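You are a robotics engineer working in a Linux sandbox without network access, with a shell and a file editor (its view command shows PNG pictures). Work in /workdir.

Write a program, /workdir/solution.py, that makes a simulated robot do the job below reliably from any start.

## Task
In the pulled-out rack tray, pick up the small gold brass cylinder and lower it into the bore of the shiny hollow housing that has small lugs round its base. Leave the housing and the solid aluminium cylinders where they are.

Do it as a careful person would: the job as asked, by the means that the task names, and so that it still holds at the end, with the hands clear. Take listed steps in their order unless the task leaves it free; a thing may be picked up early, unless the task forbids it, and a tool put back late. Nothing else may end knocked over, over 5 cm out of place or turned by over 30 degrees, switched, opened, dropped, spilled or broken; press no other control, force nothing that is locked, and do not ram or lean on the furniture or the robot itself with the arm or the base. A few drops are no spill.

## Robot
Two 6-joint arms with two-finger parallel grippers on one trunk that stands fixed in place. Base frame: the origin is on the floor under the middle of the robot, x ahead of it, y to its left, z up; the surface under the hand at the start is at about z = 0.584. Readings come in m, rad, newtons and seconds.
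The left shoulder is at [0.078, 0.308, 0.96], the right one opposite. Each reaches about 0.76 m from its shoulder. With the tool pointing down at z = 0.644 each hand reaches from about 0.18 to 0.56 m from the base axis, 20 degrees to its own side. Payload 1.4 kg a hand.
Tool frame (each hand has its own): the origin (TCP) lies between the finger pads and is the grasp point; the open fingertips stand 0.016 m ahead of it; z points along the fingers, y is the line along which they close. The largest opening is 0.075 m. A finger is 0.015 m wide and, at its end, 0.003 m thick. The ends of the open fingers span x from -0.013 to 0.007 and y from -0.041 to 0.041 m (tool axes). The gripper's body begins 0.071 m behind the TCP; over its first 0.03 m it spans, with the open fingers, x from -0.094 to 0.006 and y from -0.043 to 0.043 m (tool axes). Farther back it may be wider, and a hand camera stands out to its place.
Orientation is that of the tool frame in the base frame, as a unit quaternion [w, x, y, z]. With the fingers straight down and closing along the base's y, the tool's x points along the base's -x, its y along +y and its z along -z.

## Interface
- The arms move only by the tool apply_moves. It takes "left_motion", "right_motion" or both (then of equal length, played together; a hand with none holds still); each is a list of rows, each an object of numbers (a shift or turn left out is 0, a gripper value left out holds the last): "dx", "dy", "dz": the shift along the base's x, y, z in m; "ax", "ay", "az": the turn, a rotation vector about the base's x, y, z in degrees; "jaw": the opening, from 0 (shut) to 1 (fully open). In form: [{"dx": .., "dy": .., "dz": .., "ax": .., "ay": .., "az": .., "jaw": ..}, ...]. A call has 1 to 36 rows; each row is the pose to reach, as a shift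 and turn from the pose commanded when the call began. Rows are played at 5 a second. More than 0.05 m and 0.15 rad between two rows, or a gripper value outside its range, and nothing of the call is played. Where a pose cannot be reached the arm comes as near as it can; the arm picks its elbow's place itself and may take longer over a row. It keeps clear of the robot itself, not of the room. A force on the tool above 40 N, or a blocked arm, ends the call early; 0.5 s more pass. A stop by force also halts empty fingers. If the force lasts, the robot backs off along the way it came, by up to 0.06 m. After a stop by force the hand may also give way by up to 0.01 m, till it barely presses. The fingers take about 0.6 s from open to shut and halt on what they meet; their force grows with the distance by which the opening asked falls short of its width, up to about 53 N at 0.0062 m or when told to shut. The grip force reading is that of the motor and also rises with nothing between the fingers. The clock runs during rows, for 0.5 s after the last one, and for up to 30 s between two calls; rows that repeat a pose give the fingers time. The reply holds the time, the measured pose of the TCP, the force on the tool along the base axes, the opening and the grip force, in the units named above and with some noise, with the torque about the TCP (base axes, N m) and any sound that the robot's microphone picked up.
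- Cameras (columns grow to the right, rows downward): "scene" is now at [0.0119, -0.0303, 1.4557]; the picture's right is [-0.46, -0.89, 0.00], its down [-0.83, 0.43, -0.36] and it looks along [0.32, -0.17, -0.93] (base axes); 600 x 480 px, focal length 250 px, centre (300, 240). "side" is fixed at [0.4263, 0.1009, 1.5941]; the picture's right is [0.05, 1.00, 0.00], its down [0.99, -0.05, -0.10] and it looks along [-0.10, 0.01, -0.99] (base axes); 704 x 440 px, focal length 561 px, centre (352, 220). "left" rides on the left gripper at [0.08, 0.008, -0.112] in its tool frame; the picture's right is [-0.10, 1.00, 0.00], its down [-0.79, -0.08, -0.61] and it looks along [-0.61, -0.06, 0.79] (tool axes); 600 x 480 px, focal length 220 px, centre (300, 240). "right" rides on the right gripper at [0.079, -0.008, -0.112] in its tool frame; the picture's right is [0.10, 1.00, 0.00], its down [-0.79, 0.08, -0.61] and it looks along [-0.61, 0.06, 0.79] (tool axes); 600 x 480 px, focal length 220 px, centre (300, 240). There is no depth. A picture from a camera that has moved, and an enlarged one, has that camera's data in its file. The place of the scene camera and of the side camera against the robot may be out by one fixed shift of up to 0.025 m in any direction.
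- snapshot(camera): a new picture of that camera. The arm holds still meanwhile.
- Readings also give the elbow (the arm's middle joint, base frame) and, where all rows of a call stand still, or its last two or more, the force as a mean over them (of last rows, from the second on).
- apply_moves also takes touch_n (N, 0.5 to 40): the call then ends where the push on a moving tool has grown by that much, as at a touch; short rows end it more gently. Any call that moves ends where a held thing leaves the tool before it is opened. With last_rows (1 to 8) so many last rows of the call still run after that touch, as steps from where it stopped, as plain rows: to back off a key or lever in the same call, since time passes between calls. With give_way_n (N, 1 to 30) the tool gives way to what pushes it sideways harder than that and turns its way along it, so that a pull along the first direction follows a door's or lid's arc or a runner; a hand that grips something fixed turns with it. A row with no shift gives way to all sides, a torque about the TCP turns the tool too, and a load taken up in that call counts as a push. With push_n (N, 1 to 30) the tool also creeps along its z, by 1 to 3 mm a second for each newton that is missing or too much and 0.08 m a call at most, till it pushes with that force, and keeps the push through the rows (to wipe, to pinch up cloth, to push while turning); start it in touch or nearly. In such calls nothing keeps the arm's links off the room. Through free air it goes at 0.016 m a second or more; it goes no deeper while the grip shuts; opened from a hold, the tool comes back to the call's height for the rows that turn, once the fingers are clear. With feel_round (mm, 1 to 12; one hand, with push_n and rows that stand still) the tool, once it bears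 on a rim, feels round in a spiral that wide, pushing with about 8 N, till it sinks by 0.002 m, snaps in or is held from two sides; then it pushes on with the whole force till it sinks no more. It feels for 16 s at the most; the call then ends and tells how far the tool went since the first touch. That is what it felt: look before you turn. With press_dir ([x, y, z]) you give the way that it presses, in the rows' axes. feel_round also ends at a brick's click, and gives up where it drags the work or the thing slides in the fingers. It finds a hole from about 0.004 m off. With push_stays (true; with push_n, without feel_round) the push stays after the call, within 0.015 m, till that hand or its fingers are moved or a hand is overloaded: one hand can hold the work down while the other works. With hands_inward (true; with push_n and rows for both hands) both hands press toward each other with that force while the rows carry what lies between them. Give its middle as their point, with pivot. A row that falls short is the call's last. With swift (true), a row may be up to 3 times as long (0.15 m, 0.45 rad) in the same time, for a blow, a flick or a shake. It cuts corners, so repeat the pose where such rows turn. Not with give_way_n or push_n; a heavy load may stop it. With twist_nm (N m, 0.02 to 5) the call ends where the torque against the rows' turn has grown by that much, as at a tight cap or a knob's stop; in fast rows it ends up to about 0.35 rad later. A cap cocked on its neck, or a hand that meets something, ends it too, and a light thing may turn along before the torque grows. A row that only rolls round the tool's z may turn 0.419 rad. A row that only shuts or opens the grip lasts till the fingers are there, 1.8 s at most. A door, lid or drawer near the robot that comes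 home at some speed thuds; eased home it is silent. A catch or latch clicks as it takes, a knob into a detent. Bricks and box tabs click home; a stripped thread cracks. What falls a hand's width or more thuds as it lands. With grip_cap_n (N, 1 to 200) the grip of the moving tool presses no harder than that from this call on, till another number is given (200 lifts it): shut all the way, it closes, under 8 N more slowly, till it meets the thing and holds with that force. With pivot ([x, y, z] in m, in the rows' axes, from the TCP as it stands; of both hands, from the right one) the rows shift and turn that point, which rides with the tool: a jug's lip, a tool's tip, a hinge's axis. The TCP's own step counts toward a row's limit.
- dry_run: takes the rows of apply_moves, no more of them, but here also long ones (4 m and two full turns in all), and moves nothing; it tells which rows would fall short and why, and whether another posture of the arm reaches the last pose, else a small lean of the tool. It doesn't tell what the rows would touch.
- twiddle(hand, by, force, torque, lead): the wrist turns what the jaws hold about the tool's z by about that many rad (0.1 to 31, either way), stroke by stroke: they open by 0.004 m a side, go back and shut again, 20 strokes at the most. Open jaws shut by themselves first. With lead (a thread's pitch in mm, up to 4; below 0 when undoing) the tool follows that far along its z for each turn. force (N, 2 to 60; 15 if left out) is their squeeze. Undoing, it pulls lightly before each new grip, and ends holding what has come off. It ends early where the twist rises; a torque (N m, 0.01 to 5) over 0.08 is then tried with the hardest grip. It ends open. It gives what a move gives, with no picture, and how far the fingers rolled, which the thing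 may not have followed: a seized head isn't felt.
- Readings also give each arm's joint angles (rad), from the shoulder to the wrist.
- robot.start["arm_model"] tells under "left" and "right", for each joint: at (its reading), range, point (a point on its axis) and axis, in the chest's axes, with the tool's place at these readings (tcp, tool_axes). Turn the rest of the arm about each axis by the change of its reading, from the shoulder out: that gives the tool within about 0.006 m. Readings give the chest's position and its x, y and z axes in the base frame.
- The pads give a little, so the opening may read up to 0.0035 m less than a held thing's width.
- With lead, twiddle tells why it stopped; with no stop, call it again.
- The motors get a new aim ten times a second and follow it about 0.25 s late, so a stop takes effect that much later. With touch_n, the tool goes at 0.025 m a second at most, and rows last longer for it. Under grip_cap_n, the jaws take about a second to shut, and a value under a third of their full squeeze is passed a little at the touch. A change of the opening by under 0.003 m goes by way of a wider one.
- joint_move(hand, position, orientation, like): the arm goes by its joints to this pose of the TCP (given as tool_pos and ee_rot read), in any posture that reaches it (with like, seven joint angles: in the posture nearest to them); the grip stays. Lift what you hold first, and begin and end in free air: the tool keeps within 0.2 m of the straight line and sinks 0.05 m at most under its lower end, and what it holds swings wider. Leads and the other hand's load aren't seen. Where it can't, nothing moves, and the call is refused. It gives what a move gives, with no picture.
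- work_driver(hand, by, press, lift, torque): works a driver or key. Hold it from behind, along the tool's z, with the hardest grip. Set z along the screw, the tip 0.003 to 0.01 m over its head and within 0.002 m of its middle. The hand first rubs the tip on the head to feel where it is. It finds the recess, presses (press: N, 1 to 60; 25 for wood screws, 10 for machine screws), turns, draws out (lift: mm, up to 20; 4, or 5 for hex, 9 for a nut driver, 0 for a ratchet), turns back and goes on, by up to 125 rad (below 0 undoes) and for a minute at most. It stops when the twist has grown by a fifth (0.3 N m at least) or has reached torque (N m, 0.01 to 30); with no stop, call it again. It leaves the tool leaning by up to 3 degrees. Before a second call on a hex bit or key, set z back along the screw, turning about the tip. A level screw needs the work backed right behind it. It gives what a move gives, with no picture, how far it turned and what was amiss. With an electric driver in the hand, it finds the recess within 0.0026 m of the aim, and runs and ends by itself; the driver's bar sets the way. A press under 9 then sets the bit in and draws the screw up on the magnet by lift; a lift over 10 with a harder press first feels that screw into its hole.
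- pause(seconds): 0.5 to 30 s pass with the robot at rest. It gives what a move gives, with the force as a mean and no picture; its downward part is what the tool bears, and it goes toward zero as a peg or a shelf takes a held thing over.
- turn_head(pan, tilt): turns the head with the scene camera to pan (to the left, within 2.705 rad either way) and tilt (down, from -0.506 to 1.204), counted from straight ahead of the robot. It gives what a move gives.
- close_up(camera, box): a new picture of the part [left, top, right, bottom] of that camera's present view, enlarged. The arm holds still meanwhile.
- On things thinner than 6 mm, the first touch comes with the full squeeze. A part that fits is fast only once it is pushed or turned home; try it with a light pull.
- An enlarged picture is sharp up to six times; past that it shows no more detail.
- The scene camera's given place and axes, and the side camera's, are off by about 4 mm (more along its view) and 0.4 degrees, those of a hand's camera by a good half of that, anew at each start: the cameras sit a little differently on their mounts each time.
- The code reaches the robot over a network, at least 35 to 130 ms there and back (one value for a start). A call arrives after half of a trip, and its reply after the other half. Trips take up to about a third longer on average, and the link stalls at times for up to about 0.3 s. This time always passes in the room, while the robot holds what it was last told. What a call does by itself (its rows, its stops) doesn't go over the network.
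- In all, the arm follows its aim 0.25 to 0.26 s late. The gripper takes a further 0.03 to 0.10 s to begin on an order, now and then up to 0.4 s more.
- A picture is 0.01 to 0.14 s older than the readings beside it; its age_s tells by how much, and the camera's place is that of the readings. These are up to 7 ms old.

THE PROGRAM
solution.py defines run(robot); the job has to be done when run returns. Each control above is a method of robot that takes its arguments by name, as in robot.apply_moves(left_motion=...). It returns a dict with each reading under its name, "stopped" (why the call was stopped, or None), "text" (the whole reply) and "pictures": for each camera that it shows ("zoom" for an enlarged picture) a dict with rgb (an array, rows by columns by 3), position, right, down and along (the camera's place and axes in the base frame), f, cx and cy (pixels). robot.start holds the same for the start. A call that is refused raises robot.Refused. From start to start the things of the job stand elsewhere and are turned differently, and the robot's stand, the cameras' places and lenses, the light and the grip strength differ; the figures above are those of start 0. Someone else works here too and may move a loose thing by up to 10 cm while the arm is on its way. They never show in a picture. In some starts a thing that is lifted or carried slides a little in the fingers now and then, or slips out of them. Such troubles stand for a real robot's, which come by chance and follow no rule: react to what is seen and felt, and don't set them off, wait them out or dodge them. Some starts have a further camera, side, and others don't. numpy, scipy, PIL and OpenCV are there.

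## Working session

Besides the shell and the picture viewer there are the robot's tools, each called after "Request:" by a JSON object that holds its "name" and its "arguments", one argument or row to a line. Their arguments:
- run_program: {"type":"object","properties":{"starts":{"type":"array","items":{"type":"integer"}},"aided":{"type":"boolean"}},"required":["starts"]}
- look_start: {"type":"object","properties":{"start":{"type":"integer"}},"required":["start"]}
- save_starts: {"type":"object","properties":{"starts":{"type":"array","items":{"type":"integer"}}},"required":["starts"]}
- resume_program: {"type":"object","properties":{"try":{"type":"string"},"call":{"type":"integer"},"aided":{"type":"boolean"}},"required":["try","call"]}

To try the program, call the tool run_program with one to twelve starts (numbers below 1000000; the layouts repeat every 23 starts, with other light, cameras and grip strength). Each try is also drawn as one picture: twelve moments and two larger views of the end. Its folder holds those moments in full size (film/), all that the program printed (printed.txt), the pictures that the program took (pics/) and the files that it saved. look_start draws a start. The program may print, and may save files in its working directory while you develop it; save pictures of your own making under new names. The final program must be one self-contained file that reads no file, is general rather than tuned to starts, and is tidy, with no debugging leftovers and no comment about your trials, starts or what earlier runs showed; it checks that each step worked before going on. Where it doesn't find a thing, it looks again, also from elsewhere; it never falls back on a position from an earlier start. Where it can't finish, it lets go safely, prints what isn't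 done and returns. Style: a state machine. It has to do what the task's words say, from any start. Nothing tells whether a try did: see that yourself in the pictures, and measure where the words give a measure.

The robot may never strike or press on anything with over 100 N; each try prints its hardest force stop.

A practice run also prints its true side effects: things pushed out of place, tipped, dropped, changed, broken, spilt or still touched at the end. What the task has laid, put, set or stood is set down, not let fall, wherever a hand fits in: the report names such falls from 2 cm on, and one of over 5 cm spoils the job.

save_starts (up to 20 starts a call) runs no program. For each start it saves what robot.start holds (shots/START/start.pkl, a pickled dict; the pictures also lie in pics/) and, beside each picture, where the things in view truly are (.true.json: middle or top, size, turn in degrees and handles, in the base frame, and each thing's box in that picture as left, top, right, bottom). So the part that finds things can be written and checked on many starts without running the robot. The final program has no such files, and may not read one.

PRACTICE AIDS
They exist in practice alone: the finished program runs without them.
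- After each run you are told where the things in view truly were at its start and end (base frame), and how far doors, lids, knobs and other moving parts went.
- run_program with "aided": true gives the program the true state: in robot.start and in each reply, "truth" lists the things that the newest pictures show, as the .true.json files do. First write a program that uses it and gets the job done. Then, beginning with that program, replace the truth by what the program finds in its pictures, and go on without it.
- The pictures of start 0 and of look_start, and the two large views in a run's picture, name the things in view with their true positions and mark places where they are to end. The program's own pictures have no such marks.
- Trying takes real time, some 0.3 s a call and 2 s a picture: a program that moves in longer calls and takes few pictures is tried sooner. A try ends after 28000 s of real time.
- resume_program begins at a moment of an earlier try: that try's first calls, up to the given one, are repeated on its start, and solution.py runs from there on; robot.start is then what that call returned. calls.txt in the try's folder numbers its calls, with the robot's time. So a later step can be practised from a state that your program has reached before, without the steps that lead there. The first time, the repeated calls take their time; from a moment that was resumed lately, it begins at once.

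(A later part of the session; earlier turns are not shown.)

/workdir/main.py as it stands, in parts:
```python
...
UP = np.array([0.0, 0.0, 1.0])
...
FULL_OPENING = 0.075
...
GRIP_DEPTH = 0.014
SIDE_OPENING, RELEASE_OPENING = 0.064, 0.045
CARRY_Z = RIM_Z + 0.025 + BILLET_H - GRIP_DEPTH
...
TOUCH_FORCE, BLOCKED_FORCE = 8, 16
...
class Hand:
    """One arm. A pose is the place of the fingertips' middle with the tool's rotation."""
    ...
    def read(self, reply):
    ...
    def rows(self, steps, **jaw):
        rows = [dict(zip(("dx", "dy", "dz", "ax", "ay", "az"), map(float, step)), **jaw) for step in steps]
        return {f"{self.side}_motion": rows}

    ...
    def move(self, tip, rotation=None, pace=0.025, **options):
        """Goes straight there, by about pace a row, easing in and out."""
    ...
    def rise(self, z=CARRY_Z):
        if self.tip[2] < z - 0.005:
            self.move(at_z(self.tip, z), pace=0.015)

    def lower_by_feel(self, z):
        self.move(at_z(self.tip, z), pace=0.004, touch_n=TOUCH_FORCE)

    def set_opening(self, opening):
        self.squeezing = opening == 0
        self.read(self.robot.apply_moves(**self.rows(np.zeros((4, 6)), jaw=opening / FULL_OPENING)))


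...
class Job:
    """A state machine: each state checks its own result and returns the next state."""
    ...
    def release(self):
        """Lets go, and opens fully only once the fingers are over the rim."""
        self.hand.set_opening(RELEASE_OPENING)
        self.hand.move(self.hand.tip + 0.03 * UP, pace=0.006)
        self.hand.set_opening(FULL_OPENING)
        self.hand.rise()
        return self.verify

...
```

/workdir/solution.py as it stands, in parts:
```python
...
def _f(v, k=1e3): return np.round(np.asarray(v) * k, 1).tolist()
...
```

```bash
cd /workdir; cat runs/024_start69/log.txt | cut -c1-200
```

```text
make_room (call 0) 
survey (call 2) 
  #3 t5.2 d[0.0, 0.0, 0.0] a[0.0, 0.0, 0.0]  -> [392.8, -353.5, 882.7] w0.075 F[0.5, -0.2, -0.6] 
    truth [([0.553, -0.042, 0.611], 0, 65.0), ([0.376, -0.139, 0.612], 0, 155.0)]
    find_housing right p[376.2, -136.2, 639.5] ax[4.6, -0.9, 57.1] sup 0.74
    find_billet right p[557.6, -58.4, 598.4] ax[4.4, -0.7, 57.1] sup 0.95
plan (call 7) 
  #29 t9.8 d[0.0, 0.0, 0.0] a[0.0, 0.0, 0.0]  -> [392.8, -353.4, 882.7] w0.064 F[-1.1, 0.3, 1.0] 
  #31 t13.6 d[158.1, 291.9, -172.3] a[4.2, -20.4, 25.1]  -> [551.9, -61.8, 716.8] w0.064 F[-9.3, -5.2, 2.4] 
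approach (call 31) Grasp(heading=25.898611793574744, lean=20, by_ends=False)
    truth [([0.553, -0.042, 0.611], 0, 65.0), ([0.376, -0.139, 0.612], 0, 155.0)]
    find_billet right p[545.0, -45.3, 603.9] ax[4.7, -0.4, 57.1] sup 1.00
  #34 t15.7 d[-5.1, 12.0, -56.5] a[2.0, 1.6, 0.2]  -> [548.3, -51.0, 659.3] w0.064 F[5.6, 2.4, -0.8] 
    truth [([0.553, -0.042, 0.611], 0, 65.0), ([0.376, -0.139, 0.612], 0, 155.0)]
    find_billet right p[548.1, -45.0, 603.5] ax[4.8, -0.6, 57.1] sup 1.00
  #37 t17.7 d[-3.0, 1.8, -28.4] a[0.6, 0.3, -0.3] T -> [545.9, -49.1, 632.6] w0.064 F[-9.7, -5.4, 2.6] 
    truth [([0.553, -0.042, 0.611], 0, 65.0), ([0.376, -0.139, 0.612], 0, 155.0)]
    find_billet right p[549.7, -45.3, 602.7] ax[5.0, -0.6, 57.1] sup 1.00
  #40 t18.8 d[-1.2, -0.2, -2.3] a[0.0, 0.0, -0.1] T -> [546.6, -47.9, 631.6] w0.064 F[0.0, -0.8, 1.2] 
  #41 t19.6 d[-1.9, -1.4, -1.3] a[-0.1, 0.5, 0.0] T -> [544.7, -48.5, 629.3] w0.064 F[5.8, 2.0, -1.0] 
    truth [([0.553, -0.042, 0.611], 0, 65.0), ([0.376, -0.139, 0.612], 0, 155.0)]
    find_billet right p[549.9, -45.5, 602.7] ax[5.0, -0.6, 57.1] sup 1.00
grip (call 43) 
  #44 t21.5 d[0.0, 0.0, 0.0] a[0.0, 0.0, 0.0]  -> [543.3, -49.1, 627.5] w0.0397 F[-2.1, -2.4, 1.6] 
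lift (call 44) 
  #45 t23.8 d[22.1, 11.5, 50.8] a[2.1, -4.1, 0.0]  -> [532.7, -54.3, 632.8] w0.0397 F[1.8, 1.9, -8.3] 
  #46 t26.0 d[11.1, 5.4, 89.2] a[1.0, -2.5, 0.1]  -> [548.0, -46.1, 722.0] w0.0397 F[9.6, 4.6, -7.7] 
    truth [([0.556, -0.039, 0.704], 0, 65.0), ([0.376, -0.139, 0.612], 0, 155.0)]
    follow_billet right p[555.1, -42.3, 696.6] ax[4.8, -0.7, 57.1] sup 0.82
    foot-rim [176.6, 94.2, 29.2] angle 4.8 held [1.0, -1.0, 26.6] [-40.2, 0.7, -91.6]
carry (call 48) 
  #51 t29.3 d[-186.0, -97.5, -24.4] a[-3.4, -0.2, 1.3]  -> [365.0, -141.7, 719.5] w0.0397 F[2.7, 0.6, -8.1] 
align (call 51) 
    truth [([0.375, -0.133, 0.704], 3, 66.0), ([0.376, -0.139, 0.612], 0, 155.0)]
    find_housing right p[367.6, -145.2, 631.2] ax[4.4, -0.6, 57.1] sup 0.69
    follow_billet right p[372.3, -139.3, 694.4] ax[3.5, 1.7, 57.2] sup 0.79
    foot-rim [0.2, 5.5, 35.9] angle 2.5 held [1.3, -1.3, 26.2] [-39.9, 0.3, -91.7]
  #55 t32.1 d[0.7, -7.9, -24.1] a[2.2, 0.9, -0.0]  -> [369.5, -145.0, 704.4] w0.0395 F[-0.7, 1.6, -3.0] 
  #56 t33.2 d[-4.0, -4.5, -9.2] a[-0.1, 1.6, 0.1]  -> [365.4, -150.5, 695.3] w0.0395 F[-2.1, 0.4, -4.1] 
    truth [([0.375, -0.14, 0.676], 1, 70.0), ([0.376, -0.139, 0.612], 0, 155.0)]
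    find_housing right p[370.0, -145.8, 630.8] ax[5.1, -0.8, 57.1] sup 0.67
    follow_billet right p[371.6, -147.2, 666.5] ax[5.5, -0.9, 57.0] sup 0.74
    foot-rim [-1.7, -0.9, 8.2] angle 0.4 held [3.2, -1.4, 29.5] [-41.3, -0.5, -91.1]
insert (call 59) 
  #60 t36.1 d[0.0, 0.0, -26.0] a[0.0, 0.0, 0.0] T -> [362.9, -151.9, 669.9] w0.0395 F[-2.7, -0.8, -0.8] 
    truth [([0.372, -0.142, 0.651], 1, 70.0), ([0.376, -0.139, 0.612], 0, 155.0)]
    find_housing right p[372.0, -145.6, 630.3] ax[4.7, -0.9, 57.1] sup 0.64
    follow_billet right p[369.4, -147.9, 640.9] ax[6.5, -0.3, 56.9] sup 0.77
    foot-rim [-4.3, -2.4, -17.0] angle 1.9 held [2.5, -0.9, 29.9] [-42.6, -0.5, -90.5]
  #64 t38.0 d[2.7, 1.9, -2.0] a[0.6, -1.8, -0.1]  -> [370.2, -148.4, 669.4] w0.0395 F[0.2, 0.0, -2.5] 
    truth [([0.381, -0.139, 0.651], 1, 70.0), ([0.376, -0.139, 0.612], 0, 155.0)]
    find_housing right p[371.7, -144.2, 630.2] ax[4.7, -1.0, 57.1] sup 0.67
    follow_billet right p[377.0, -144.3, 640.7] ax[3.7, -1.6, 57.2] sup 0.74
    foot-rim [4.8, 0.4, -16.6] angle 1.1 held [3.4, -0.8, 29.6] [-41.6, -0.5, -90.9]
  #68 t40.1 d[-5.1, -0.4, -2.4] a[-0.0, 0.0, 0.0]  -> [364.2, -149.8, 666.3] w0.0395 F[0.4, -0.6, -2.8] 
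    truth [([0.375, -0.141, 0.648], 1, 70.0), ([0.376, -0.139, 0.612], 0, 155.0)]
    find_housing right p[371.9, -144.1, 630.2] ax[4.8, -0.9, 57.1] sup 0.64
    follow_billet right p[371.8, -145.8, 637.6] ax[4.1, -1.3, 57.1] sup 0.72
    foot-rim [-0.3, -1.4, -20.1] angle 0.8 held [2.5, -1.3, 29.8] [-41.8, -0.5, -90.8]
  #72 t43.5 d[0.0, 0.0, -43.9] a[0.0, 0.0, 0.0] T -> [361.0, -151.9, 642.1] w0.0395 F[0.3, -0.5, 0.1] stopped in row 8 (right hand): the force on the tool changed by as much as was asked; the commande
    truth [([0.372, -0.142, 0.624], 1, 70.0), ([0.376, -0.139, 0.612], 0, 155.0)]
    find_housing right p[373.2, -145.3, 629.3] ax[5.2, -0.6, 57.1] sup 0.52
    follow_billet right p[367.8, -147.7, 613.1] ax[4.3, -0.8, 57.1] sup 0.65
    foot-rim [-3.6, -2.5, -44.1] angle 0.9 held [3.2, -0.8, 29.9] [-41.9, 0.2, -90.8]
release (call 75) 
  #76 t46.1 d[0.0, 0.0, 0.0] a[0.0, 0.0, 0.0]  -> [360.9, -151.4, 642.1] w0.0414 F[-0.9, -0.5, 0.6] 
  #77 t48.1 d[0.0, 0.0, 30.0] a[0.0, 0.0, 0.0]  -> [359.8, -152.0, 668.5] w0.0447 F[1.9, 0.9, -1.8] 
  #78 t49.7 d[0.0, 0.0, 0.0] a[0.0, 0.0, 0.0]  -> [359.5, -152.5, 668.8] w0.0746 F[1.0, 0.3, -3.4] 
  #79 t51.3 d[0.0, 0.0, 51.4] a[0.0, 0.0, 0.0]  -> [362.6, -152.0, 721.7] w0.0746 F[1.3, 1.4, -2.4] 
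verify (call 79) 
    truth [([0.363, -0.147, 0.623], 0, 70.0), ([0.367, -0.144, 0.612], 0, 155.0)]
    find_housing right p[357.9, -149.9, 630.8] ax[5.1, -0.8, 57.1] sup 0.69
    follow_billet right p[353.3, -151.5, 618.7] ax[5.5, -0.2, 57.0] sup 0.69
withdraw (call 82) 
  #84 t54.8 d[35.4, -18.3, 194.3] a[-9.6, 19.4, -16.4]  -> [394.9, -167.8, 920.2] w0.0746 F[-7.8, -4.5, -0.7] 
Done: the brass cylinder stands in the housing's bore.
```

View /workdir/runs/024_start69/film.png

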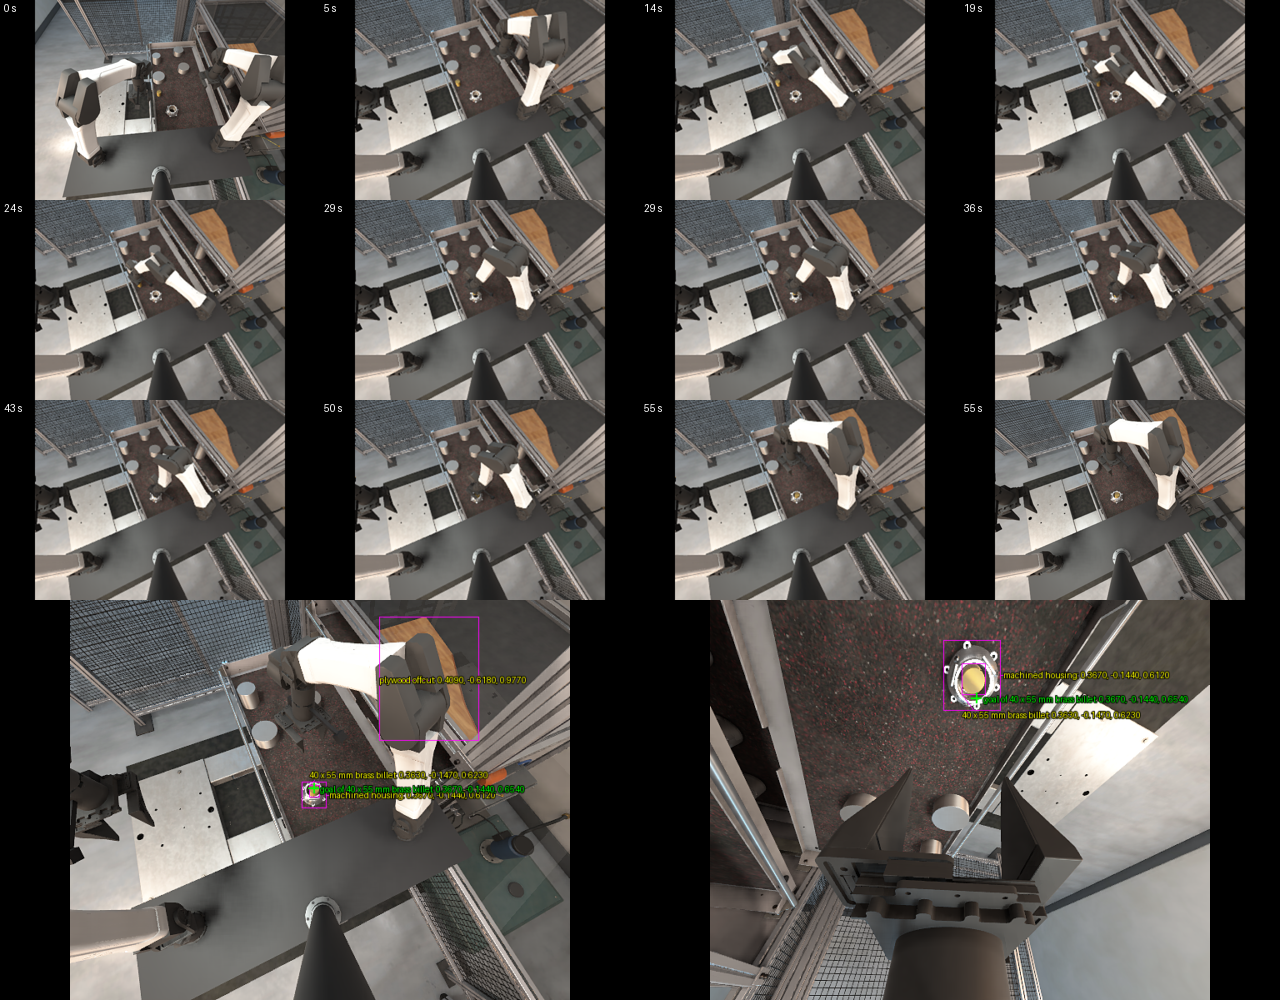

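```bash
cd /workdir; sed -n 70,86p runs/024_start69/calls.txt | cut -c1-200; cat main.py > solution.py; cat >> solution.py <<'E'

def run(robot):
    h = Hand(robot, 'right'); h.squeezing = True
    def show(tag):
        r = robot.snapshot(camera='right')
        print(tag, np.round(h.position*1e3,1), h.opening, [(t['centre'], t.get('tilt')) for t in r['truth'] if 'brass' in t['name'] or 'housing' in t['name']], r['right_grip_force'], r['right_grip_width'])
    show('start')
    h.set_opening(RELEASE_OPENING); show('open')
    for k in range(5):
        h.move(h.tip + 0.006*UP, pace=0.006); show('up')
    h.set_opening(FULL_OPENING); show('full')
    h.rise(); show('rise')
E
```

```text
70 40.5 s close_up
71 41.0 s close_up
72 43.5 s apply_moves
73 43.5 s snapshot
74 43.8 s close_up
75 44.3 s close_up
76 46.1 s apply_moves
77 48.1 s apply_moves
78 49.7 s apply_moves
79 51.3 s apply_moves
80 51.3 s snapshot
81 51.6 s close_up
82 52.2 s close_up
83 52.5 s dry_run
84 54.8 s apply_moves
```

Request:
{"name": "resume_program", "arguments": {
  "try": "024_start69",
  "call": 75,
  "aided": true
}}

```text
start 69: the program crashed; ended at 44 s after 1 calls; force stops 0; side effects: brass is still touched; picture: runs/025_start69/film.png
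truly, at the start (base frame, m): 40 x 55 mm brass billet middle [0.553, -0.042, 0.611], turned 65.0 degrees; machined housing middle [0.376, -0.139, 0.612], turned 155.0 degrees; 89 x 160 mm aluminium billet middle [0.504, -0.59, 0.841], turned -160.0 degrees; plywood offcut middle [0.409, -0.618, 0.977], turned 180.0 degrees; upper middle rack drawer middle [0.7, -0.256, 0.576], slid to 0.527 (shut 0.0, open 0.527)
truly, at the end (base frame, m): 40 x 55 mm brass billet middle [0.374, -0.141, 0.624], turned 70.0 degrees; machined housing middle [0.376, -0.139, 0.612], turned 155.0 degrees; upper middle rack drawer middle [0.7, -0.256, 0.576], slid to 0.527 (shut 0.0, open 0.527); 120 x 57 mm aluminium disc middle [0.733, -0.054, 0.612], turned -175.0 degrees
truly, parts that move: upper middle rack drawer slides from 0 (shut) to 527 (open) mm: 527 at the start, 527 to 527 on the way, 527 at the end
Traceback (most recent call last):
  File "solution.py", line 1084, in run
    show('start')
    ~~~~^^^^^^^^^
  File "solution.py", line 1083, in show
    print(tag, np.round(h.position*1e3,1), h.opening, [(t['centre'], t.get('tilt')) for t in r['truth'] if 'brass' in t['name'] or 'housing' in t['name']], r['right_grip_force'], r['right_grip_width'])
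                                                                                                                                                            ~^^^^^^^^^^^^^^^^^^^^
KeyError: 'right_grip_force'
```

```bash
cd /workdir; sed -i "s/, r\['right_grip_force'\], r\['right_grip_width'\])/)/" solution.py; tail -14 solution.py
```

```text
def run(robot):
    Job(robot).run()

def run(robot):
    h = Hand(robot, 'right'); h.squeezing = True
    def show(tag):
        r = robot.snapshot(camera='right')
        print(tag, np.round(h.position*1e3,1), h.opening, [(t['centre'], t.get('tilt')) for t in r['truth'] if 'brass' in t['name'] or 'housing' in t['name']])
    show('start')
    h.set_opening(RELEASE_OPENING); show('open')
    for k in range(5):
        h.move(h.tip + 0.006*UP, pace=0.006); show('up')
    h.set_opening(FULL_OPENING); show('full')
    h.rise(); show('rise')
```

Request:
{"name": "resume_program", "arguments": {
  "try": "024_start69",
  "call": 75,
  "aided": true
}}

```text
start 69: the program ran to its end; ended at 55 s after 17 calls; force stops 0; side effects: none; picture: runs/026_start69/film.png
truly, at the start (base frame, m): 40 x 55 mm brass billet middle [0.553, -0.042, 0.611], turned 65.0 degrees; machined housing middle [0.376, -0.139, 0.612], turned 155.0 degrees; 89 x 160 mm aluminium billet middle [0.504, -0.59, 0.841], turned -160.0 degrees; plywood offcut middle [0.409, -0.618, 0.977], turned 180.0 degrees; upper middle rack drawer middle [0.7, -0.256, 0.576], slid to 0.527 (shut 0.0, open 0.527)
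truly, at the end (base frame, m): 40 x 55 mm brass billet middle [0.373, -0.142, 0.623], turned 70.0 degrees; machined housing middle [0.375, -0.14, 0.612], turned 155.0 degrees; upper middle rack drawer middle [0.7, -0.256, 0.576], slid to 0.527 (shut 0.0, open 0.527); 120 x 57 mm aluminium disc middle [0.733, -0.054, 0.612], turned -175.0 degrees
truly, parts that move: upper middle rack drawer slides from 0 (shut) to 527 (open) mm: 527 at the start, 527 to 527 on the way, 527 at the end
start [ 363.3 -150.8  641.3] 0.0397 [([0.374, -0.141, 0.624], 0), ([0.376, -0.139, 0.612], 0)]
open [ 362.9 -150.1  641.4] 0.0428 [([0.374, -0.141, 0.623], 0), ([0.376, -0.139, 0.612], 0)]
up [ 363.1 -150.3  641.5] 0.0428 [([0.374, -0.141, 0.624], 0), ([0.376, -0.139, 0.612], 0)]
up [ 360.8 -151.5  649.9] 0.0448 [([0.373, -0.142, 0.623], 0), ([0.375, -0.14, 0.612], 0)]
up [ 360.2 -152.1  655.3] 0.0448 [([0.373, -0.142, 0.623], 0), ([0.375, -0.14, 0.612], 0)]
up [ 360.  -152.3  662.2] 0.0448 [([0.373, -0.142, 0.623], 0), ([0.375, -0.14, 0.612], 0)]
up [ 361.2 -151.8  668.7] 0.0448 [([0.373, -0.142, 0.623], 0), ([0.375, -0.14, 0.612], 0)]
full [ 360.3 -152.3  668.9] 0.0747 [([0.373, -0.142, 0.623], 0), ([0.375, -0.14, 0.612], 0)]
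rise [ 361.9 -151.5  719.3] 0.0747 [([0.373, -0.142, 0.623], 0), ([0.375, -0.14, 0.612], 0)]
```

```bash
cd /workdir; for d in runs/022_* runs/023_* runs/024_*; do python3 - $d <<'E'
import sys,re
L=open(sys.argv[1]+'/log.txt').read().split('\n')
for i,l in enumerate(L):
    if l.startswith('release'):
        g=[x for x in L[:i] if x.startswith('approach')][-1]
        lean=re.search(r'lean=(-?\d+)',g).group(1)
        fr=[x for x in L[:i] if 'foot-rim' in x][-1].strip()
        t0=[x for x in L[:i] if 'truth' in x][-1]; t1=[x for x in L[i:] if 'truth' in x][0]
        a=eval(t0.split('truth')[1]); b=eval(t1.split('truth')[1])
        try: mv=[round((b[1][0][k]-a[1][0][k])*1e3) for k in (0,1)], round(b[1][2]-a[1][2])
        except Exception: mv=None
        print(sys.argv[1][5:],lean,re.search(r' w(\S+)',L[i+1]).group(1),re.search(r' w(\S+)',L[i+2]).group(1),mv,fr)
E
done
```

```text
022_start27 20 0.0455 0.0455 ([0, 0], 0) foot-rim [-2.4, -1.0, -44.4] angle 0.1 held [2.4, -2.9, 26.2] [-34.3, -0.7, -93.9]
022_start28 12 0.0447 0.0447 ([0, 0], 0) foot-rim [2.4, 1.0, -45.1] angle 0.7 held [2.9, 1.4, 30.4] [-24.7, -0.6, -96.9]
022_start29 20 0.0441 0.0441 ([0, 0], 0) foot-rim [3.9, 4.2, -44.2] angle 0.6 held [0.1, 0.8, 29.1] [-32.9, 0.1, -94.4]
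022_start30 20 0.0443 0.0443 ([0, 0], 0) foot-rim [3.1, 1.6, -44.3] angle 1.0 held [0.6, -0.8, 28.2] [-30.3, -0.9, -95.3]
022_start31 12 0.0446 0.0446 ([0, 0], 0) foot-rim [1.0, -0.3, -44.7] angle 0.9 held [3.3, 0.3, 34.7] [-26.2, 0.1, -96.5]
022_start32 12 0.0447 0.0447 ([0, 0], 0) foot-rim [0.1, 2.0, -44.5] angle 1.6 held [1.9, 1.0, 27.2] [-21.7, -0.8, -97.6]
022_start34 12 0.0453 0.0453 ([0, 0], 0) foot-rim [-1.4, -1.8, -44.5] angle 1.0 held [3.2, -2.6, 28.6] [-26.0, 1.4, -96.6]
022_start46 20 0.0446 0.0446 ([0, 0], 0) foot-rim [1.1, 1.3, -44.9] angle 1.1 held [3.8, 0.0, 29.2] [-42.9, 0.3, -90.4]
022_start47 -6 0.0454 0.0454 ([0, 0], 0) foot-rim [0.5, -4.9, -45.2] angle 1.7 held [-5.5, 1.2, 32.5] [9.3, 2.4, -99.5]
022_start48 12 0.0447 0.0447 ([0, 0], 0) foot-rim [0.1, -1.1, -44.9] angle 0.7 held [2.1, -0.4, 28.9] [-25.6, 0.0, -96.7]
023_start49 12 0.0455 0.0455 ([0, 0], 0) foot-rim [0.0, -0.7, -44.6] angle 0.6 held [1.2, 0.0, 29.3] [-15.4, 0.2, -98.8]
023_start50 12 0.0446 0.0446 ([0, 0], 0) foot-rim [0.7, 2.1, -44.2] angle 0.9 held [-0.2, -2.0, 28.9] [-20.2, -0.4, -97.9]
023_start51 12 0.0445 0.0445 ([0, 0], 0) foot-rim [-0.1, 0.2, -45.2] angle 0.6 held [3.8, -3.5, 28.5] [-26.7, 0.1, -96.4]
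023_start52 12 0.0454 0.0454 ([0, 0], 0) foot-rim [-5.0, -3.3, -39.8] angle 2.2 held [5.1, 2.1, 32.9] [-18.9, -1.0, -98.2]
023_start53 12 0.0446 0.0446 ([0, 0], 0) foot-rim [-0.9, -0.5, -45.0] angle 0.1 held [2.6, 1.6, 28.6] [-19.3, -0.1, -98.1]
023_start54 12 0.0453 0.0453 ([0, 0], 0) foot-rim [1.4, 1.1, -44.5] angle 0.4 held [5.8, -1.3, 33.2] [-24.0, -0.4, -97.1]
023_start55 12 0.0444 0.0444 ([0, 0], 1) foot-rim [-0.1, -0.0, -44.7] angle 0.5 held [1.5, 0.8, 29.9] [-22.8, -1.0, -97.4]
023_start56 12 0.0453 0.0453 ([0, 0], 0) foot-rim [1.2, 2.2, -45.5] angle 1.0 held [2.8, 1.3, 29.9] [-23.1, -0.9, -97.3]
024_start57 12 0.0446 0.0446 ([0, 0], 1) foot-rim [-1.3, -2.0, -44.6] angle 1.0 held [2.6, -1.0, 30.5] [-26.0, 0.2, -96.6]
024_start69 20 0.0414 0.0447 ([-9, -5], 0) foot-rim [-3.6, -2.5, -44.1] angle 0.9 held [3.2, -0.8, 29.9] [-41.9, 0.2, -90.8]
024_start70 -6 0.0442 0.0455 ([0, 0], -1) foot-rim [0.5, -0.4, -40.7] angle 0.8 held [-1.2, 1.3, 30.2] [12.0, 0.2, -99.3]
024_start71 12 0.0451 0.0451 ([0, 0], 0) foot-rim [0.1, -1.6, -44.8] angle 2.1 held [3.9, 0.9, 40.5] [-27.1, 0.4, -96.3]
024_start72 12 0.0444 0.0444 ([-1, 0], 1) foot-rim [-0.9, 0.3, -44.3] angle 0.7 held [0.4, 2.4, 31.7] [-15.9, -0.3, -98.7]
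024_start73 12 0.0447 0.0447 ([0, 0], 0) foot-rim [1.9, 1.3, -44.3] angle 0.7 held [-1.0, 3.5, 26.9] [-19.7, -0.9, -98.0]
024_start74 12 0.0448 0.0448 ([0, 0], 0) foot-rim [0.9, -0.4, -44.6] angle 1.5 held [3.6, 0.6, 29.4] [-25.3, 0.3, -96.8]
024_start75 20 0.0446 0.0446 ([0, 0], 0) foot-rim [2.8, 4.2, -45.1] angle 0.8 held [5.2, -2.5, 29.1] [-35.8, -0.7, -93.4]
024_start76 12 0.0455 0.0455 ([1, 1], -1) foot-rim [4.4, 4.1, -44.5] angle 1.2 held [2.6, 1.5, 28.7] [-18.1, 0.2, -98.3]
024_start77 12 0.0447 0.0447 ([0, 0], 0) foot-rim [-2.2, -1.6, -44.2] angle 0.9 held [2.6, 1.0, 28.9] [-25.2, -0.2, -96.8]
024_start78 12 0.0447 0.0447 ([0, 0], 1) foot-rim [0.5, 0.1, -43.7] angle 1.2 held [0.9, -0.1, 31.0] [-21.0, -0.6, -97.8]
024_start79 12 0.0455 0.0455 ([0, 0], 0) foot-rim [-0.7, 0.1, -44.7] angle 2.2 held [2.2, -0.6, 30.4] [-22.7, -0.7, -97.4]
```

```bash
cd /workdir; cat main.py > solution.py; cat >> solution.py <<'E'

def run(robot):
    h = Hand(robot, 'right'); h.squeezing = True
    def show(tag, r=None):
        s = robot.snapshot(camera='right')
        print(tag, np.round(h.position*1e3,1), h.opening, r and (r['right_grip_force'], r['right_force'], r['t']), [(t['centre'], t.get('tilt')) for t in s['truth'] if 'brass' in t['name'] or 'housing' in t['name']])
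    def jaw(o, **k):
        h.squeezing = False
        r = robot.apply_moves(**h.rows(np.zeros((4, 6)), jaw=o / FULL_OPENING), **k); h.read(r); return r
    show('start')
    show('open cap3', jaw(0.052, grip_cap_n=3))
    show('open cap3', jaw(0.052))
    show('open nocap', jaw(0.052, grip_cap_n=200))
    show('ease', jaw(max(h.opening - 0.002, 0.041)))
    h.move(h.tip + 0.03*UP, pace=0.006); show('up')
    h.set_opening(FULL_OPENING); show('full')
    h.rise(); show('rise')
E
```

```text
(no output)
```

Request:
{"name": "resume_program", "arguments": {
  "try": "024_start69",
  "call": 75,
  "aided": true
}}

```text
start 69: the program ran to its end; ended at 61 s after 15 calls; force stops 0; side effects: none; picture: runs/027_start69/film.png
truly, at the start (base frame, m): 40 x 55 mm brass billet middle [0.553, -0.042, 0.611], turned 65.0 degrees; machined housing middle [0.376, -0.139, 0.612], turned 155.0 degrees; 89 x 160 mm aluminium billet middle [0.504, -0.59, 0.841], turned -160.0 degrees; plywood offcut middle [0.409, -0.618, 0.977], turned 180.0 degrees; upper middle rack drawer middle [0.7, -0.256, 0.576], slid to 0.527 (shut 0.0, open 0.527)
truly, at the end (base frame, m): 40 x 55 mm brass billet middle [0.372, -0.142, 0.623], turned 71.0 degrees; machined housing middle [0.375, -0.14, 0.612], turned 155.0 degrees; upper middle rack drawer middle [0.7, -0.256, 0.576], slid to 0.527 (shut 0.0, open 0.527); 120 x 57 mm aluminium disc middle [0.733, -0.054, 0.612], turned -175.0 degrees
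truly, parts that move: upper middle rack drawer slides from 0 (shut) to 527 (open) mm: 527 at the start, 527 to 527 on the way, 527 at the end
start [ 363.3 -150.8  641.3] 0.0397 None [([0.374, -0.141, 0.624], 0), ([0.376, -0.139, 0.612], 0)]
open cap3 [ 362.9 -150.1  641.4] 0.0429 (0.2, [0.8, 0.5, -1.7], 50.2) [([0.374, -0.141, 0.623], 0), ([0.376, -0.139, 0.612], 0)]
open cap3 [ 362.9 -150.1  641.4] 0.0429 (0.1, [2.4, 1.0, -0.7], 51.6) [([0.374, -0.141, 0.623], 0), ([0.376, -0.139, 0.612], 0)]
open nocap [ 362.9 -150.1  641.4] 0.0434 (0.0, [1.2, 1.3, -0.6], 53.1) [([0.374, -0.141, 0.623], 0), ([0.376, -0.139, 0.612], 0)]
ease [ 362.6 -150.2  641.4] 0.0398 (0.0, [-0.2, -1.4, -2.0], 55.2) [([0.374, -0.141, 0.624], 0), ([0.376, -0.139, 0.612], 0)]
up [ 361.3 -151.3  669.4] 0.0416 None [([0.372, -0.142, 0.623], 0), ([0.375, -0.14, 0.612], 0)]
full [ 360.4 -152.1  669. ] 0.0751 None [([0.372, -0.142, 0.623], 0), ([0.375, -0.14, 0.612], 0)]
rise [ 361.7 -153.   719.7] 0.0751 None [([0.372, -0.142, 0.623], 0), ([0.375, -0.14, 0.612], 0)]
```

```bash
cd /workdir; cat > ab.py <<'E'

def run(robot):
    h = Hand(robot, 'right'); h.squeezing = True
    def show(tag, r=None):
        s = robot.snapshot(camera='right')
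        print(tag, np.round(h.position*1e3,1), h.opening, r and (r['right_grip_force'], r['right_force'], r['t']), [(t['centre'], t.get('tilt')) for t in s['truth'] if 'brass' in t['name'] or 'housing' in t['name']])
    def jaw(o, **k):
        h.squeezing = False
        r = robot.apply_moves(**h.rows(np.zeros((4, 6)), jaw=o / FULL_OPENING), **k); h.read(r); return r
    show('start', robot.start)
    show('open', jaw(0.050, grip_cap_n=CAP))
    h.move(h.tip + 0.015*UP, pace=0.006); show('up')
    h.move(h.tip + 0.015*UP, pace=0.006); show('up')
    show('full', jaw(0.075, grip_cap_n=200))
    h.rise(); show('rise')
E
(cat main.py; echo "CAP = 200"; cat ab.py) > solution.py
```

```text
(no output)
```

Request:
{"name": "resume_program", "arguments": {
  "try": "024_start69",
  "call": 75,
  "aided": true
}}

```text
start 69: the program ran to its end; ended at 61 s after 11 calls; force stops 0; side effects: housing was pushed out of place; housing is still touched; picture: runs/028_start69/film.png
truly, at the start (base frame, m): 40 x 55 mm brass billet middle [0.553, -0.042, 0.611], turned 65.0 degrees; machined housing middle [0.376, -0.139, 0.612], turned 155.0 degrees; 89 x 160 mm aluminium billet middle [0.504, -0.59, 0.841], turned -160.0 degrees; plywood offcut middle [0.409, -0.618, 0.977], turned 180.0 degrees; upper middle rack drawer middle [0.7, -0.256, 0.576], slid to 0.527 (shut 0.0, open 0.527)
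truly, at the end (base frame, m): 40 x 55 mm brass billet middle [0.343, -0.157, 0.701], turned 70.0 degrees; machined housing middle [0.344, -0.156, 0.689], turned 155.0 degrees; upper middle rack drawer middle [0.7, -0.256, 0.576], slid to 0.527 (shut 0.0, open 0.527); 120 x 57 mm aluminium disc middle [0.733, -0.054, 0.612], turned -175.0 degrees
truly, parts that move: upper middle rack drawer slides from 0 (shut) to 527 (open) mm: 527 at the start, 527 to 527 on the way, 527 at the end
start [ 363.3 -150.8  641.3] 0.0397 (53.0, [1.2, 0.4, -2.0], 44.0) [([0.374, -0.141, 0.624], 0), ([0.376, -0.139, 0.612], 0)]
open [ 362.9 -150.1  641.4] 0.0429 (0.2, [0.8, 0.5, -1.7], 50.2) [([0.374, -0.141, 0.623], 0), ([0.376, -0.139, 0.612], 0)]
up [ 350.  -156.3  643.8] 0.0434 None [([0.36, -0.148, 0.625], 1), ([0.362, -0.146, 0.613], 1)]
up [ 330.2 -165.8  652.2] 0.0434 None [([0.338, -0.159, 0.631], 6), ([0.339, -0.158, 0.619], 6)]
full [ 331.1 -166.1  652.3] 0.0435 (0.0, [1.5, 0.2, -12.9], 59.3) [([0.339, -0.159, 0.631], 6), ([0.34, -0.158, 0.62], 6)]
rise [ 335.1 -163.9  722.1] 0.0435 None [([0.343, -0.157, 0.701], 6), ([0.344, -0.156, 0.689], 6)]
```

```bash
cd /workdir; (cat main.py; echo "CAP = 3"; cat ab.py) > solution.py
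```

```text
(no output)
```

Request:
{"name": "resume_program", "arguments": {
  "try": "024_start69",
  "call": 75,
  "aided": true
}}

```text
start 69: the program ran to its end; ended at 61 s after 11 calls; force stops 0; side effects: housing was pushed out of place; housing is still touched; picture: runs/029_start69/film.png
truly, at the start (base frame, m): 40 x 55 mm brass billet middle [0.553, -0.042, 0.611], turned 65.0 degrees; machined housing middle [0.376, -0.139, 0.612], turned 155.0 degrees; 89 x 160 mm aluminium billet middle [0.504, -0.59, 0.841], turned -160.0 degrees; plywood offcut middle [0.409, -0.618, 0.977], turned 180.0 degrees; upper middle rack drawer middle [0.7, -0.256, 0.576], slid to 0.527 (shut 0.0, open 0.527)
truly, at the end (base frame, m): 40 x 55 mm brass billet middle [0.342, -0.158, 0.7], turned 70.0 degrees; machined housing middle [0.342, -0.156, 0.688], turned 155.0 degrees; upper middle rack drawer middle [0.7, -0.256, 0.576], slid to 0.527 (shut 0.0, open 0.527); 120 x 57 mm aluminium disc middle [0.733, -0.054, 0.612], turned -175.0 degrees
truly, parts that move: upper middle rack drawer slides from 0 (shut) to 527 (open) mm: 527 at the start, 527 to 527 on the way, 527 at the end
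start [ 363.3 -150.8  641.3] 0.0397 (53.0, [1.2, 0.4, -2.0], 44.0) [([0.374, -0.141, 0.624], 0), ([0.376, -0.139, 0.612], 0)]
open [ 362.9 -150.1  641.4] 0.0429 (0.2, [0.8, 0.5, -1.7], 50.2) [([0.374, -0.141, 0.623], 0), ([0.376, -0.139, 0.612], 0)]
up [ 349.9 -157.1  643.8] 0.0434 None [([0.36, -0.148, 0.625], 1), ([0.361, -0.146, 0.613], 1)]
up [ 332.  -165.3  652. ] 0.0434 None [([0.34, -0.158, 0.631], 6), ([0.341, -0.157, 0.619], 6)]
full [ 332.2 -165.8  652.3] 0.0435 (0.0, [1.4, 0.7, -13.6], 59.5) [([0.34, -0.158, 0.631], 6), ([0.341, -0.157, 0.619], 6)]
rise [ 334.1 -164.7  721.4] 0.0432 None [([0.342, -0.158, 0.7], 6), ([0.342, -0.156, 0.688], 6)]
```

```bash
cd /workdir; python3 - <<'E'
s=open('main.py').read()
def rep(a,b):
    global s
    assert s.count(a)==1,(s.count(a),a)
    s=s.replace(a,b)
rep('SIDE_OPENING, RELEASE_OPENING = 0.064, 0.045','SIDE_OPENING, RELEASE_OPENING = 0.064, 0.0435')
rep('''        """Lets go, and opens fully only once the fingers are over the rim."""
        self.hand.set_opening(RELEASE_OPENING)
        self.hand.move(self.hand.tip + 0.03 * UP, pace=0.006)
        self.hand.set_opening(FULL_OPENING)
        self.hand.rise()
''','''        """Lets go and draws the fingers out; were they to spread against the bore, they would lift the housing."""
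        seated = self.hand.tip, self.hand.rotation
        self.hand.set_opening(RELEASE_OPENING)
        if self.hand.opening < RELEASE_OPENING - 0.0012:
            self.hand.set_opening(self.hand.opening)
        self.hand.move(self.hand.tip + 0.03 * UP, pace=0.006)
        self.hand.set_opening(FULL_OPENING)
        if self.hand.opening < SIDE_OPENING:
            self.hand.move(*seated, pace=0.004, touch_n=BLOCKED_FORCE)
            return self.release
        self.hand.rise()
''')
open('main.py','w').write(s)
E
cat > ab.py <<'E'

def run(robot):
    j = Job(robot); h = j.hand; h.squeezing = True
    def show(tag):
        s = robot.snapshot(camera='right')
        print(tag, np.round(h.position*1e3,1), h.opening, h.stopped, [(t['centre'], t.get('tilt')) for t in s['truth'] if 'brass' in t['name'] or 'housing' in t['name']])
    for name in ('move', 'set_opening'):
        def w(*a, _f=getattr(h, name), _n=name, **k):
            global RELEASE_OPENING
            _f(*a, **k); show(_n + (' %.4f' % a[0] if _n == 'set_opening' else ''))
        setattr(h, name, w)
    global RELEASE_OPENING
    if MODE == 'ease': RELEASE_OPENING = 0.05
    if MODE == 'fallback':
        seated = h.tip, h.rotation
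        h.set_opening(0.05); h.move(h.tip + 0.03 * UP, pace=0.006); h.set_opening(FULL_OPENING)
        h.move(*seated, pace=0.004, touch_n=BLOCKED_FORCE)
    st = j.release
    for k in range(3):
        st = st(); print('->', st.__name__)
        if st.__name__ != 'release': break
E
(cat main.py; echo "MODE = 'ease'"; cat ab.py) > solution.py
```

```text
(no output)
```

Request:
{"name": "resume_program", "arguments": {
  "try": "024_start69",
  "call": 75,
  "aided": true
}}

```text
start 69: the program ran to its end; ended at 57 s after 10 calls; force stops 0; side effects: none; picture: runs/030_start69/film.png
truly, at the start (base frame, m): 40 x 55 mm brass billet middle [0.553, -0.042, 0.611], turned 65.0 degrees; machined housing middle [0.376, -0.139, 0.612], turned 155.0 degrees; 89 x 160 mm aluminium billet middle [0.504, -0.59, 0.841], turned -160.0 degrees; plywood offcut middle [0.409, -0.618, 0.977], turned 180.0 degrees; upper middle rack drawer middle [0.7, -0.256, 0.576], slid to 0.527 (shut 0.0, open 0.527)
truly, at the end (base frame, m): 40 x 55 mm brass billet middle [0.374, -0.141, 0.623], turned 70.0 degrees; machined housing middle [0.376, -0.139, 0.612], turned 155.0 degrees; upper middle rack drawer middle [0.7, -0.256, 0.576], slid to 0.527 (shut 0.0, open 0.527); 120 x 57 mm aluminium disc middle [0.733, -0.054, 0.612], turned -175.0 degrees
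truly, parts that move: upper middle rack drawer slides from 0 (shut) to 527 (open) mm: 527 at the start, 527 to 527 on the way, 527 at the end
set_opening 0.0500 [ 362.9 -150.1  641.4] 0.0429 None [([0.374, -0.141, 0.623], 0), ([0.376, -0.139, 0.612], 0)]
set_opening 0.0429 [ 363.2 -150.5  641.4] 0.0432 None [([0.374, -0.141, 0.623], 0), ([0.376, -0.139, 0.612], 0)]
move [ 361.1 -151.9  668.5] 0.0434 None [([0.374, -0.141, 0.623], 0), ([0.376, -0.139, 0.612], 0)]
set_opening 0.0750 [ 359.5 -152.3  668. ] 0.075 None [([0.374, -0.141, 0.623], 0), ([0.376, -0.139, 0.612], 0)]
move [ 361.4 -151.5  722.4] 0.075 None [([0.374, -0.141, 0.623], 0), ([0.376, -0.139, 0.612], 0)]
-> verify
```

```bash
cd /workdir; (cat main.py; echo "MODE = 'fallback'"; cat ab.py) > solution.py
```

```text
(no output)
```

Request:
{"name": "resume_program", "arguments": {
  "try": "024_start69",
  "call": 75,
  "aided": true
}}

```text
start 69: the program ran to its end; ended at 68 s after 16 calls; force stops 0; side effects: none; picture: runs/031_start69/film.png
truly, at the start (base frame, m): 40 x 55 mm brass billet middle [0.553, -0.042, 0.611], turned 65.0 degrees; machined housing middle [0.376, -0.139, 0.612], turned 155.0 degrees; 89 x 160 mm aluminium billet middle [0.504, -0.59, 0.841], turned -160.0 degrees; plywood offcut middle [0.409, -0.618, 0.977], turned 180.0 degrees; upper middle rack drawer middle [0.7, -0.256, 0.576], slid to 0.527 (shut 0.0, open 0.527)
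truly, at the end (base frame, m): 40 x 55 mm brass billet middle [0.369, -0.145, 0.623], turned 70.0 degrees; machined housing middle [0.371, -0.143, 0.612], turned 155.0 degrees; upper middle rack drawer middle [0.7, -0.256, 0.576], slid to 0.527 (shut 0.0, open 0.527); 120 x 57 mm aluminium disc middle [0.733, -0.054, 0.612], turned -175.0 degrees
truly, parts that move: upper middle rack drawer slides from 0 (shut) to 527 (open) mm: 527 at the start, 527 to 527 on the way, 527 at the end
set_opening 0.0500 [ 362.9 -150.1  641.4] 0.0429 None [([0.374, -0.141, 0.623], 0), ([0.376, -0.139, 0.612], 0)]
move [ 332.4 -165.4  652.3] 0.0435 None [([0.341, -0.158, 0.632], 5), ([0.342, -0.156, 0.62], 5)]
set_opening 0.0750 [ 332.2 -165.4  652.5] 0.0436 None [([0.34, -0.158, 0.632], 5), ([0.341, -0.157, 0.62], 5)]
move [ 359.2 -153.2  643.5] 0.0436 None [([0.369, -0.145, 0.625], 0), ([0.371, -0.143, 0.613], 0)]
set_opening 0.0435 [ 382.1 -141.7  650.7] 0.0436 None [([0.369, -0.145, 0.623], 0), ([0.371, -0.143, 0.612], 0)]
move [ 392.6 -137.1  686.3] 0.0436 None [([0.369, -0.145, 0.623], 0), ([0.371, -0.143, 0.612], 0)]
set_opening 0.0750 [ 390.3 -138.2  686.5] 0.0749 None [([0.369, -0.145, 0.623], 0), ([0.371, -0.143, 0.612], 0)]
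move [ 393.4 -136.7  719.7] 0.0749 None [([0.369, -0.145, 0.623], 0), ([0.371, -0.143, 0.612], 0)]
-> verify
```

```bash
cd /workdir; python3 - <<'E'
s=open('main.py').read()
def rep(a,b):
    global s
    assert s.count(a)==1,(s.count(a),a)
    s=s.replace(a,b)
rep('''        seated = self.hand.tip, self.hand.rotation
''','')
rep('''            self.hand.move(*seated, pace=0.004, touch_n=BLOCKED_FORCE)
''','''            self.hand.move(self.hand.tip - 0.03 * UP, pace=0.004)
''')
open('main.py','w').write(s)
E
sed -i 's/h.move(\*seated, pace=0.004, touch_n=BLOCKED_FORCE)/h.move(h.tip - 0.03 * UP, pace=0.004)/' ab.py
(cat main.py; echo "MODE = 'fallback'"; cat ab.py) > solution.py; grep -n -A14 'def release' main.py
```

```text
1046:    def release(self):
1047-        """Lets go and draws the fingers out; were they to spread against the bore, they would lift the housing."""
1048-        self.hand.set_opening(RELEASE_OPENING)
1049-        if self.hand.opening < RELEASE_OPENING - 0.0012:
1050-            self.hand.set_opening(self.hand.opening)
1051-        self.hand.move(self.hand.tip + 0.03 * UP, pace=0.006)
1052-        self.hand.set_opening(FULL_OPENING)
1053-        if self.hand.opening < SIDE_OPENING:
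1054-            self.hand.move(self.hand.tip - 0.03 * UP, pace=0.004)
1055-            return self.release
1056-        self.hand.rise()
1057-        return self.verify
1058-
1059-    def verify(self):
1060-        """Looks from above whether the billet stands on its seat."""
```

Request:
{"name": "resume_program", "arguments": {
  "try": "024_start69",
  "call": 75,
  "aided": true
}}

```text
start 69: the program ran to its end; ended at 68 s after 16 calls; force stops 0; side effects: none; picture: runs/032_start69/film.png
truly, at the start (base frame, m): 40 x 55 mm brass billet middle [0.553, -0.042, 0.611], turned 65.0 degrees; machined housing middle [0.376, -0.139, 0.612], turned 155.0 degrees; 89 x 160 mm aluminium billet middle [0.504, -0.59, 0.841], turned -160.0 degrees; plywood offcut middle [0.409, -0.618, 0.977], turned 180.0 degrees; upper middle rack drawer middle [0.7, -0.256, 0.576], slid to 0.527 (shut 0.0, open 0.527)
truly, at the end (base frame, m): 40 x 55 mm brass billet middle [0.346, -0.156, 0.623], turned 70.0 degrees; machined housing middle [0.348, -0.154, 0.612], turned 155.0 degrees; upper middle rack drawer middle [0.7, -0.256, 0.576], slid to 0.527 (shut 0.0, open 0.527); 120 x 57 mm aluminium disc middle [0.733, -0.054, 0.612], turned -175.0 degrees
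truly, parts that move: upper middle rack drawer slides from 0 (shut) to 527 (open) mm: 527 at the start, 527 to 527 on the way, 527 at the end
set_opening 0.0500 [ 362.9 -150.1  641.4] 0.0429 None [([0.374, -0.141, 0.623], 0), ([0.376, -0.139, 0.612], 0)]
move [ 332.2 -165.2  652.2] 0.0429 None [([0.34, -0.158, 0.631], 6), ([0.341, -0.157, 0.62], 6)]
set_opening 0.0750 [ 332.1 -165.5  652.9] 0.0436 None [([0.34, -0.158, 0.632], 7), ([0.34, -0.157, 0.62], 7)]
move [ 340.2 -162.7  642.7] 0.0436 None [([0.35, -0.155, 0.623], 0), ([0.352, -0.153, 0.612], 0)]
set_opening 0.0435 [ 340.3 -163.   642.8] 0.0435 None [([0.35, -0.155, 0.623], 0), ([0.352, -0.153, 0.612], 0)]
move [ 361.  -152.8  669.1] 0.0435 None [([0.346, -0.156, 0.623], 0), ([0.348, -0.154, 0.612], 0)]
set_opening 0.0750 [ 361.  -152.8  669.1] 0.0747 None [([0.346, -0.156, 0.623], 0), ([0.348, -0.154, 0.612], 0)]
move [ 361.  -152.8  718.3] 0.0747 None [([0.346, -0.156, 0.623], 0), ([0.348, -0.154, 0.612], 0)]
-> verify
```

```bash
cd /workdir; python3 - <<'E'
s=open('main.py').read()
def rep(a,b):
    global s
    assert s.count(a)==1,(s.count(a),a)
    s=s.replace(a,b)
rep('''        self.hand.set_opening(RELEASE_OPENING)
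''','''        seated = self.hand.tip
        self.hand.set_opening(RELEASE_OPENING)
''')
rep('''            self.hand.move(self.hand.tip - 0.03 * UP, pace=0.004)
''','''            self.hand.move(seated, pace=0.004)
            self.hand.lower_by_feel(seated[2] - 0.03)
''')
open('main.py','w').write(s)
E
sed -i 's/h.move(h.tip - 0.03 \* UP, pace=0.004)/h.move(seated[0], pace=0.004); h.lower_by_feel(seated[0][2] - 0.03)/' ab.py
(cat main.py; echo "MODE = 'fallback'"; cat ab.py) > solution.py; tail -8 solution.py
```

```text
    if MODE == 'fallback':
        seated = h.tip, h.rotation
        h.set_opening(0.05); h.move(h.tip + 0.03 * UP, pace=0.006); h.set_opening(FULL_OPENING)
        h.move(seated[0], pace=0.004); h.lower_by_feel(seated[0][2] - 0.03)
    st = j.release
    for k in range(3):
        st = st(); print('->', st.__name__)
        if st.__name__ != 'release': break
```

Request:
{"name": "resume_program", "arguments": {
  "try": "024_start69",
  "call": 75,
  "aided": true
}}

```text
start 69: the program ran to its end; ended at 69 s after 18 calls; force stops 0; side effects: none; picture: runs/033_start69/film.png
truly, at the start (base frame, m): 40 x 55 mm brass billet middle [0.553, -0.042, 0.611], turned 65.0 degrees; machined housing middle [0.376, -0.139, 0.612], turned 155.0 degrees; 89 x 160 mm aluminium billet middle [0.504, -0.59, 0.841], turned -160.0 degrees; plywood offcut middle [0.409, -0.618, 0.977], turned 180.0 degrees; upper middle rack drawer middle [0.7, -0.256, 0.576], slid to 0.527 (shut 0.0, open 0.527)
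truly, at the end (base frame, m): 40 x 55 mm brass billet middle [0.371, -0.143, 0.623], turned 71.0 degrees; machined housing middle [0.373, -0.141, 0.612], turned 156.0 degrees; upper middle rack drawer middle [0.7, -0.256, 0.576], slid to 0.527 (shut 0.0, open 0.527); 120 x 57 mm aluminium disc middle [0.733, -0.054, 0.612], turned -175.0 degrees
truly, parts that move: upper middle rack drawer slides from 0 (shut) to 527 (open) mm: 527 at the start, 527 to 527 on the way, 527 at the end
set_opening 0.0500 [ 362.9 -150.1  641.4] 0.0429 None [([0.374, -0.141, 0.623], 0), ([0.376, -0.139, 0.612], 0)]
move [ 331.4 -165.5  652. ] 0.0434 None [([0.339, -0.158, 0.631], 6), ([0.34, -0.157, 0.619], 6)]
set_opening 0.0750 [ 330.3 -165.8  652.1] 0.0435 None [([0.338, -0.159, 0.631], 7), ([0.339, -0.158, 0.619], 7)]
move [ 367.3 -148.8  650.6] 0.0434 None [([0.375, -0.141, 0.63], 6), ([0.375, -0.14, 0.618], 6)]
move [ 363.8 -150.6  647.1] 0.0439 stopped in row 3 (right hand): the force on the tool changed by as much as was asked; the commanded pose now lies on the row's line, as far along as the tool got [([0.373, -0.142, 0.626], 3), ([0.374, -0.14, 0.615], 3)]
set_opening 0.0435 [ 362.7 -151.3  646. ] 0.0426 None [([0.371, -0.143, 0.623], 0), ([0.373, -0.141, 0.612], 0)]
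move [ 366.6 -149.8  677.1] 0.0431 None [([0.371, -0.143, 0.623], 0), ([0.373, -0.141, 0.612], 0)]
set_opening 0.0750 [ 365.4 -149.8  677.1] 0.0749 None [([0.371, -0.143, 0.623], 0), ([0.373, -0.141, 0.612], 0)]
move [ 367.  -149.   721.2] 0.0749 None [([0.371, -0.143, 0.623], 0), ([0.373, -0.141, 0.612], 0)]
-> verify
```

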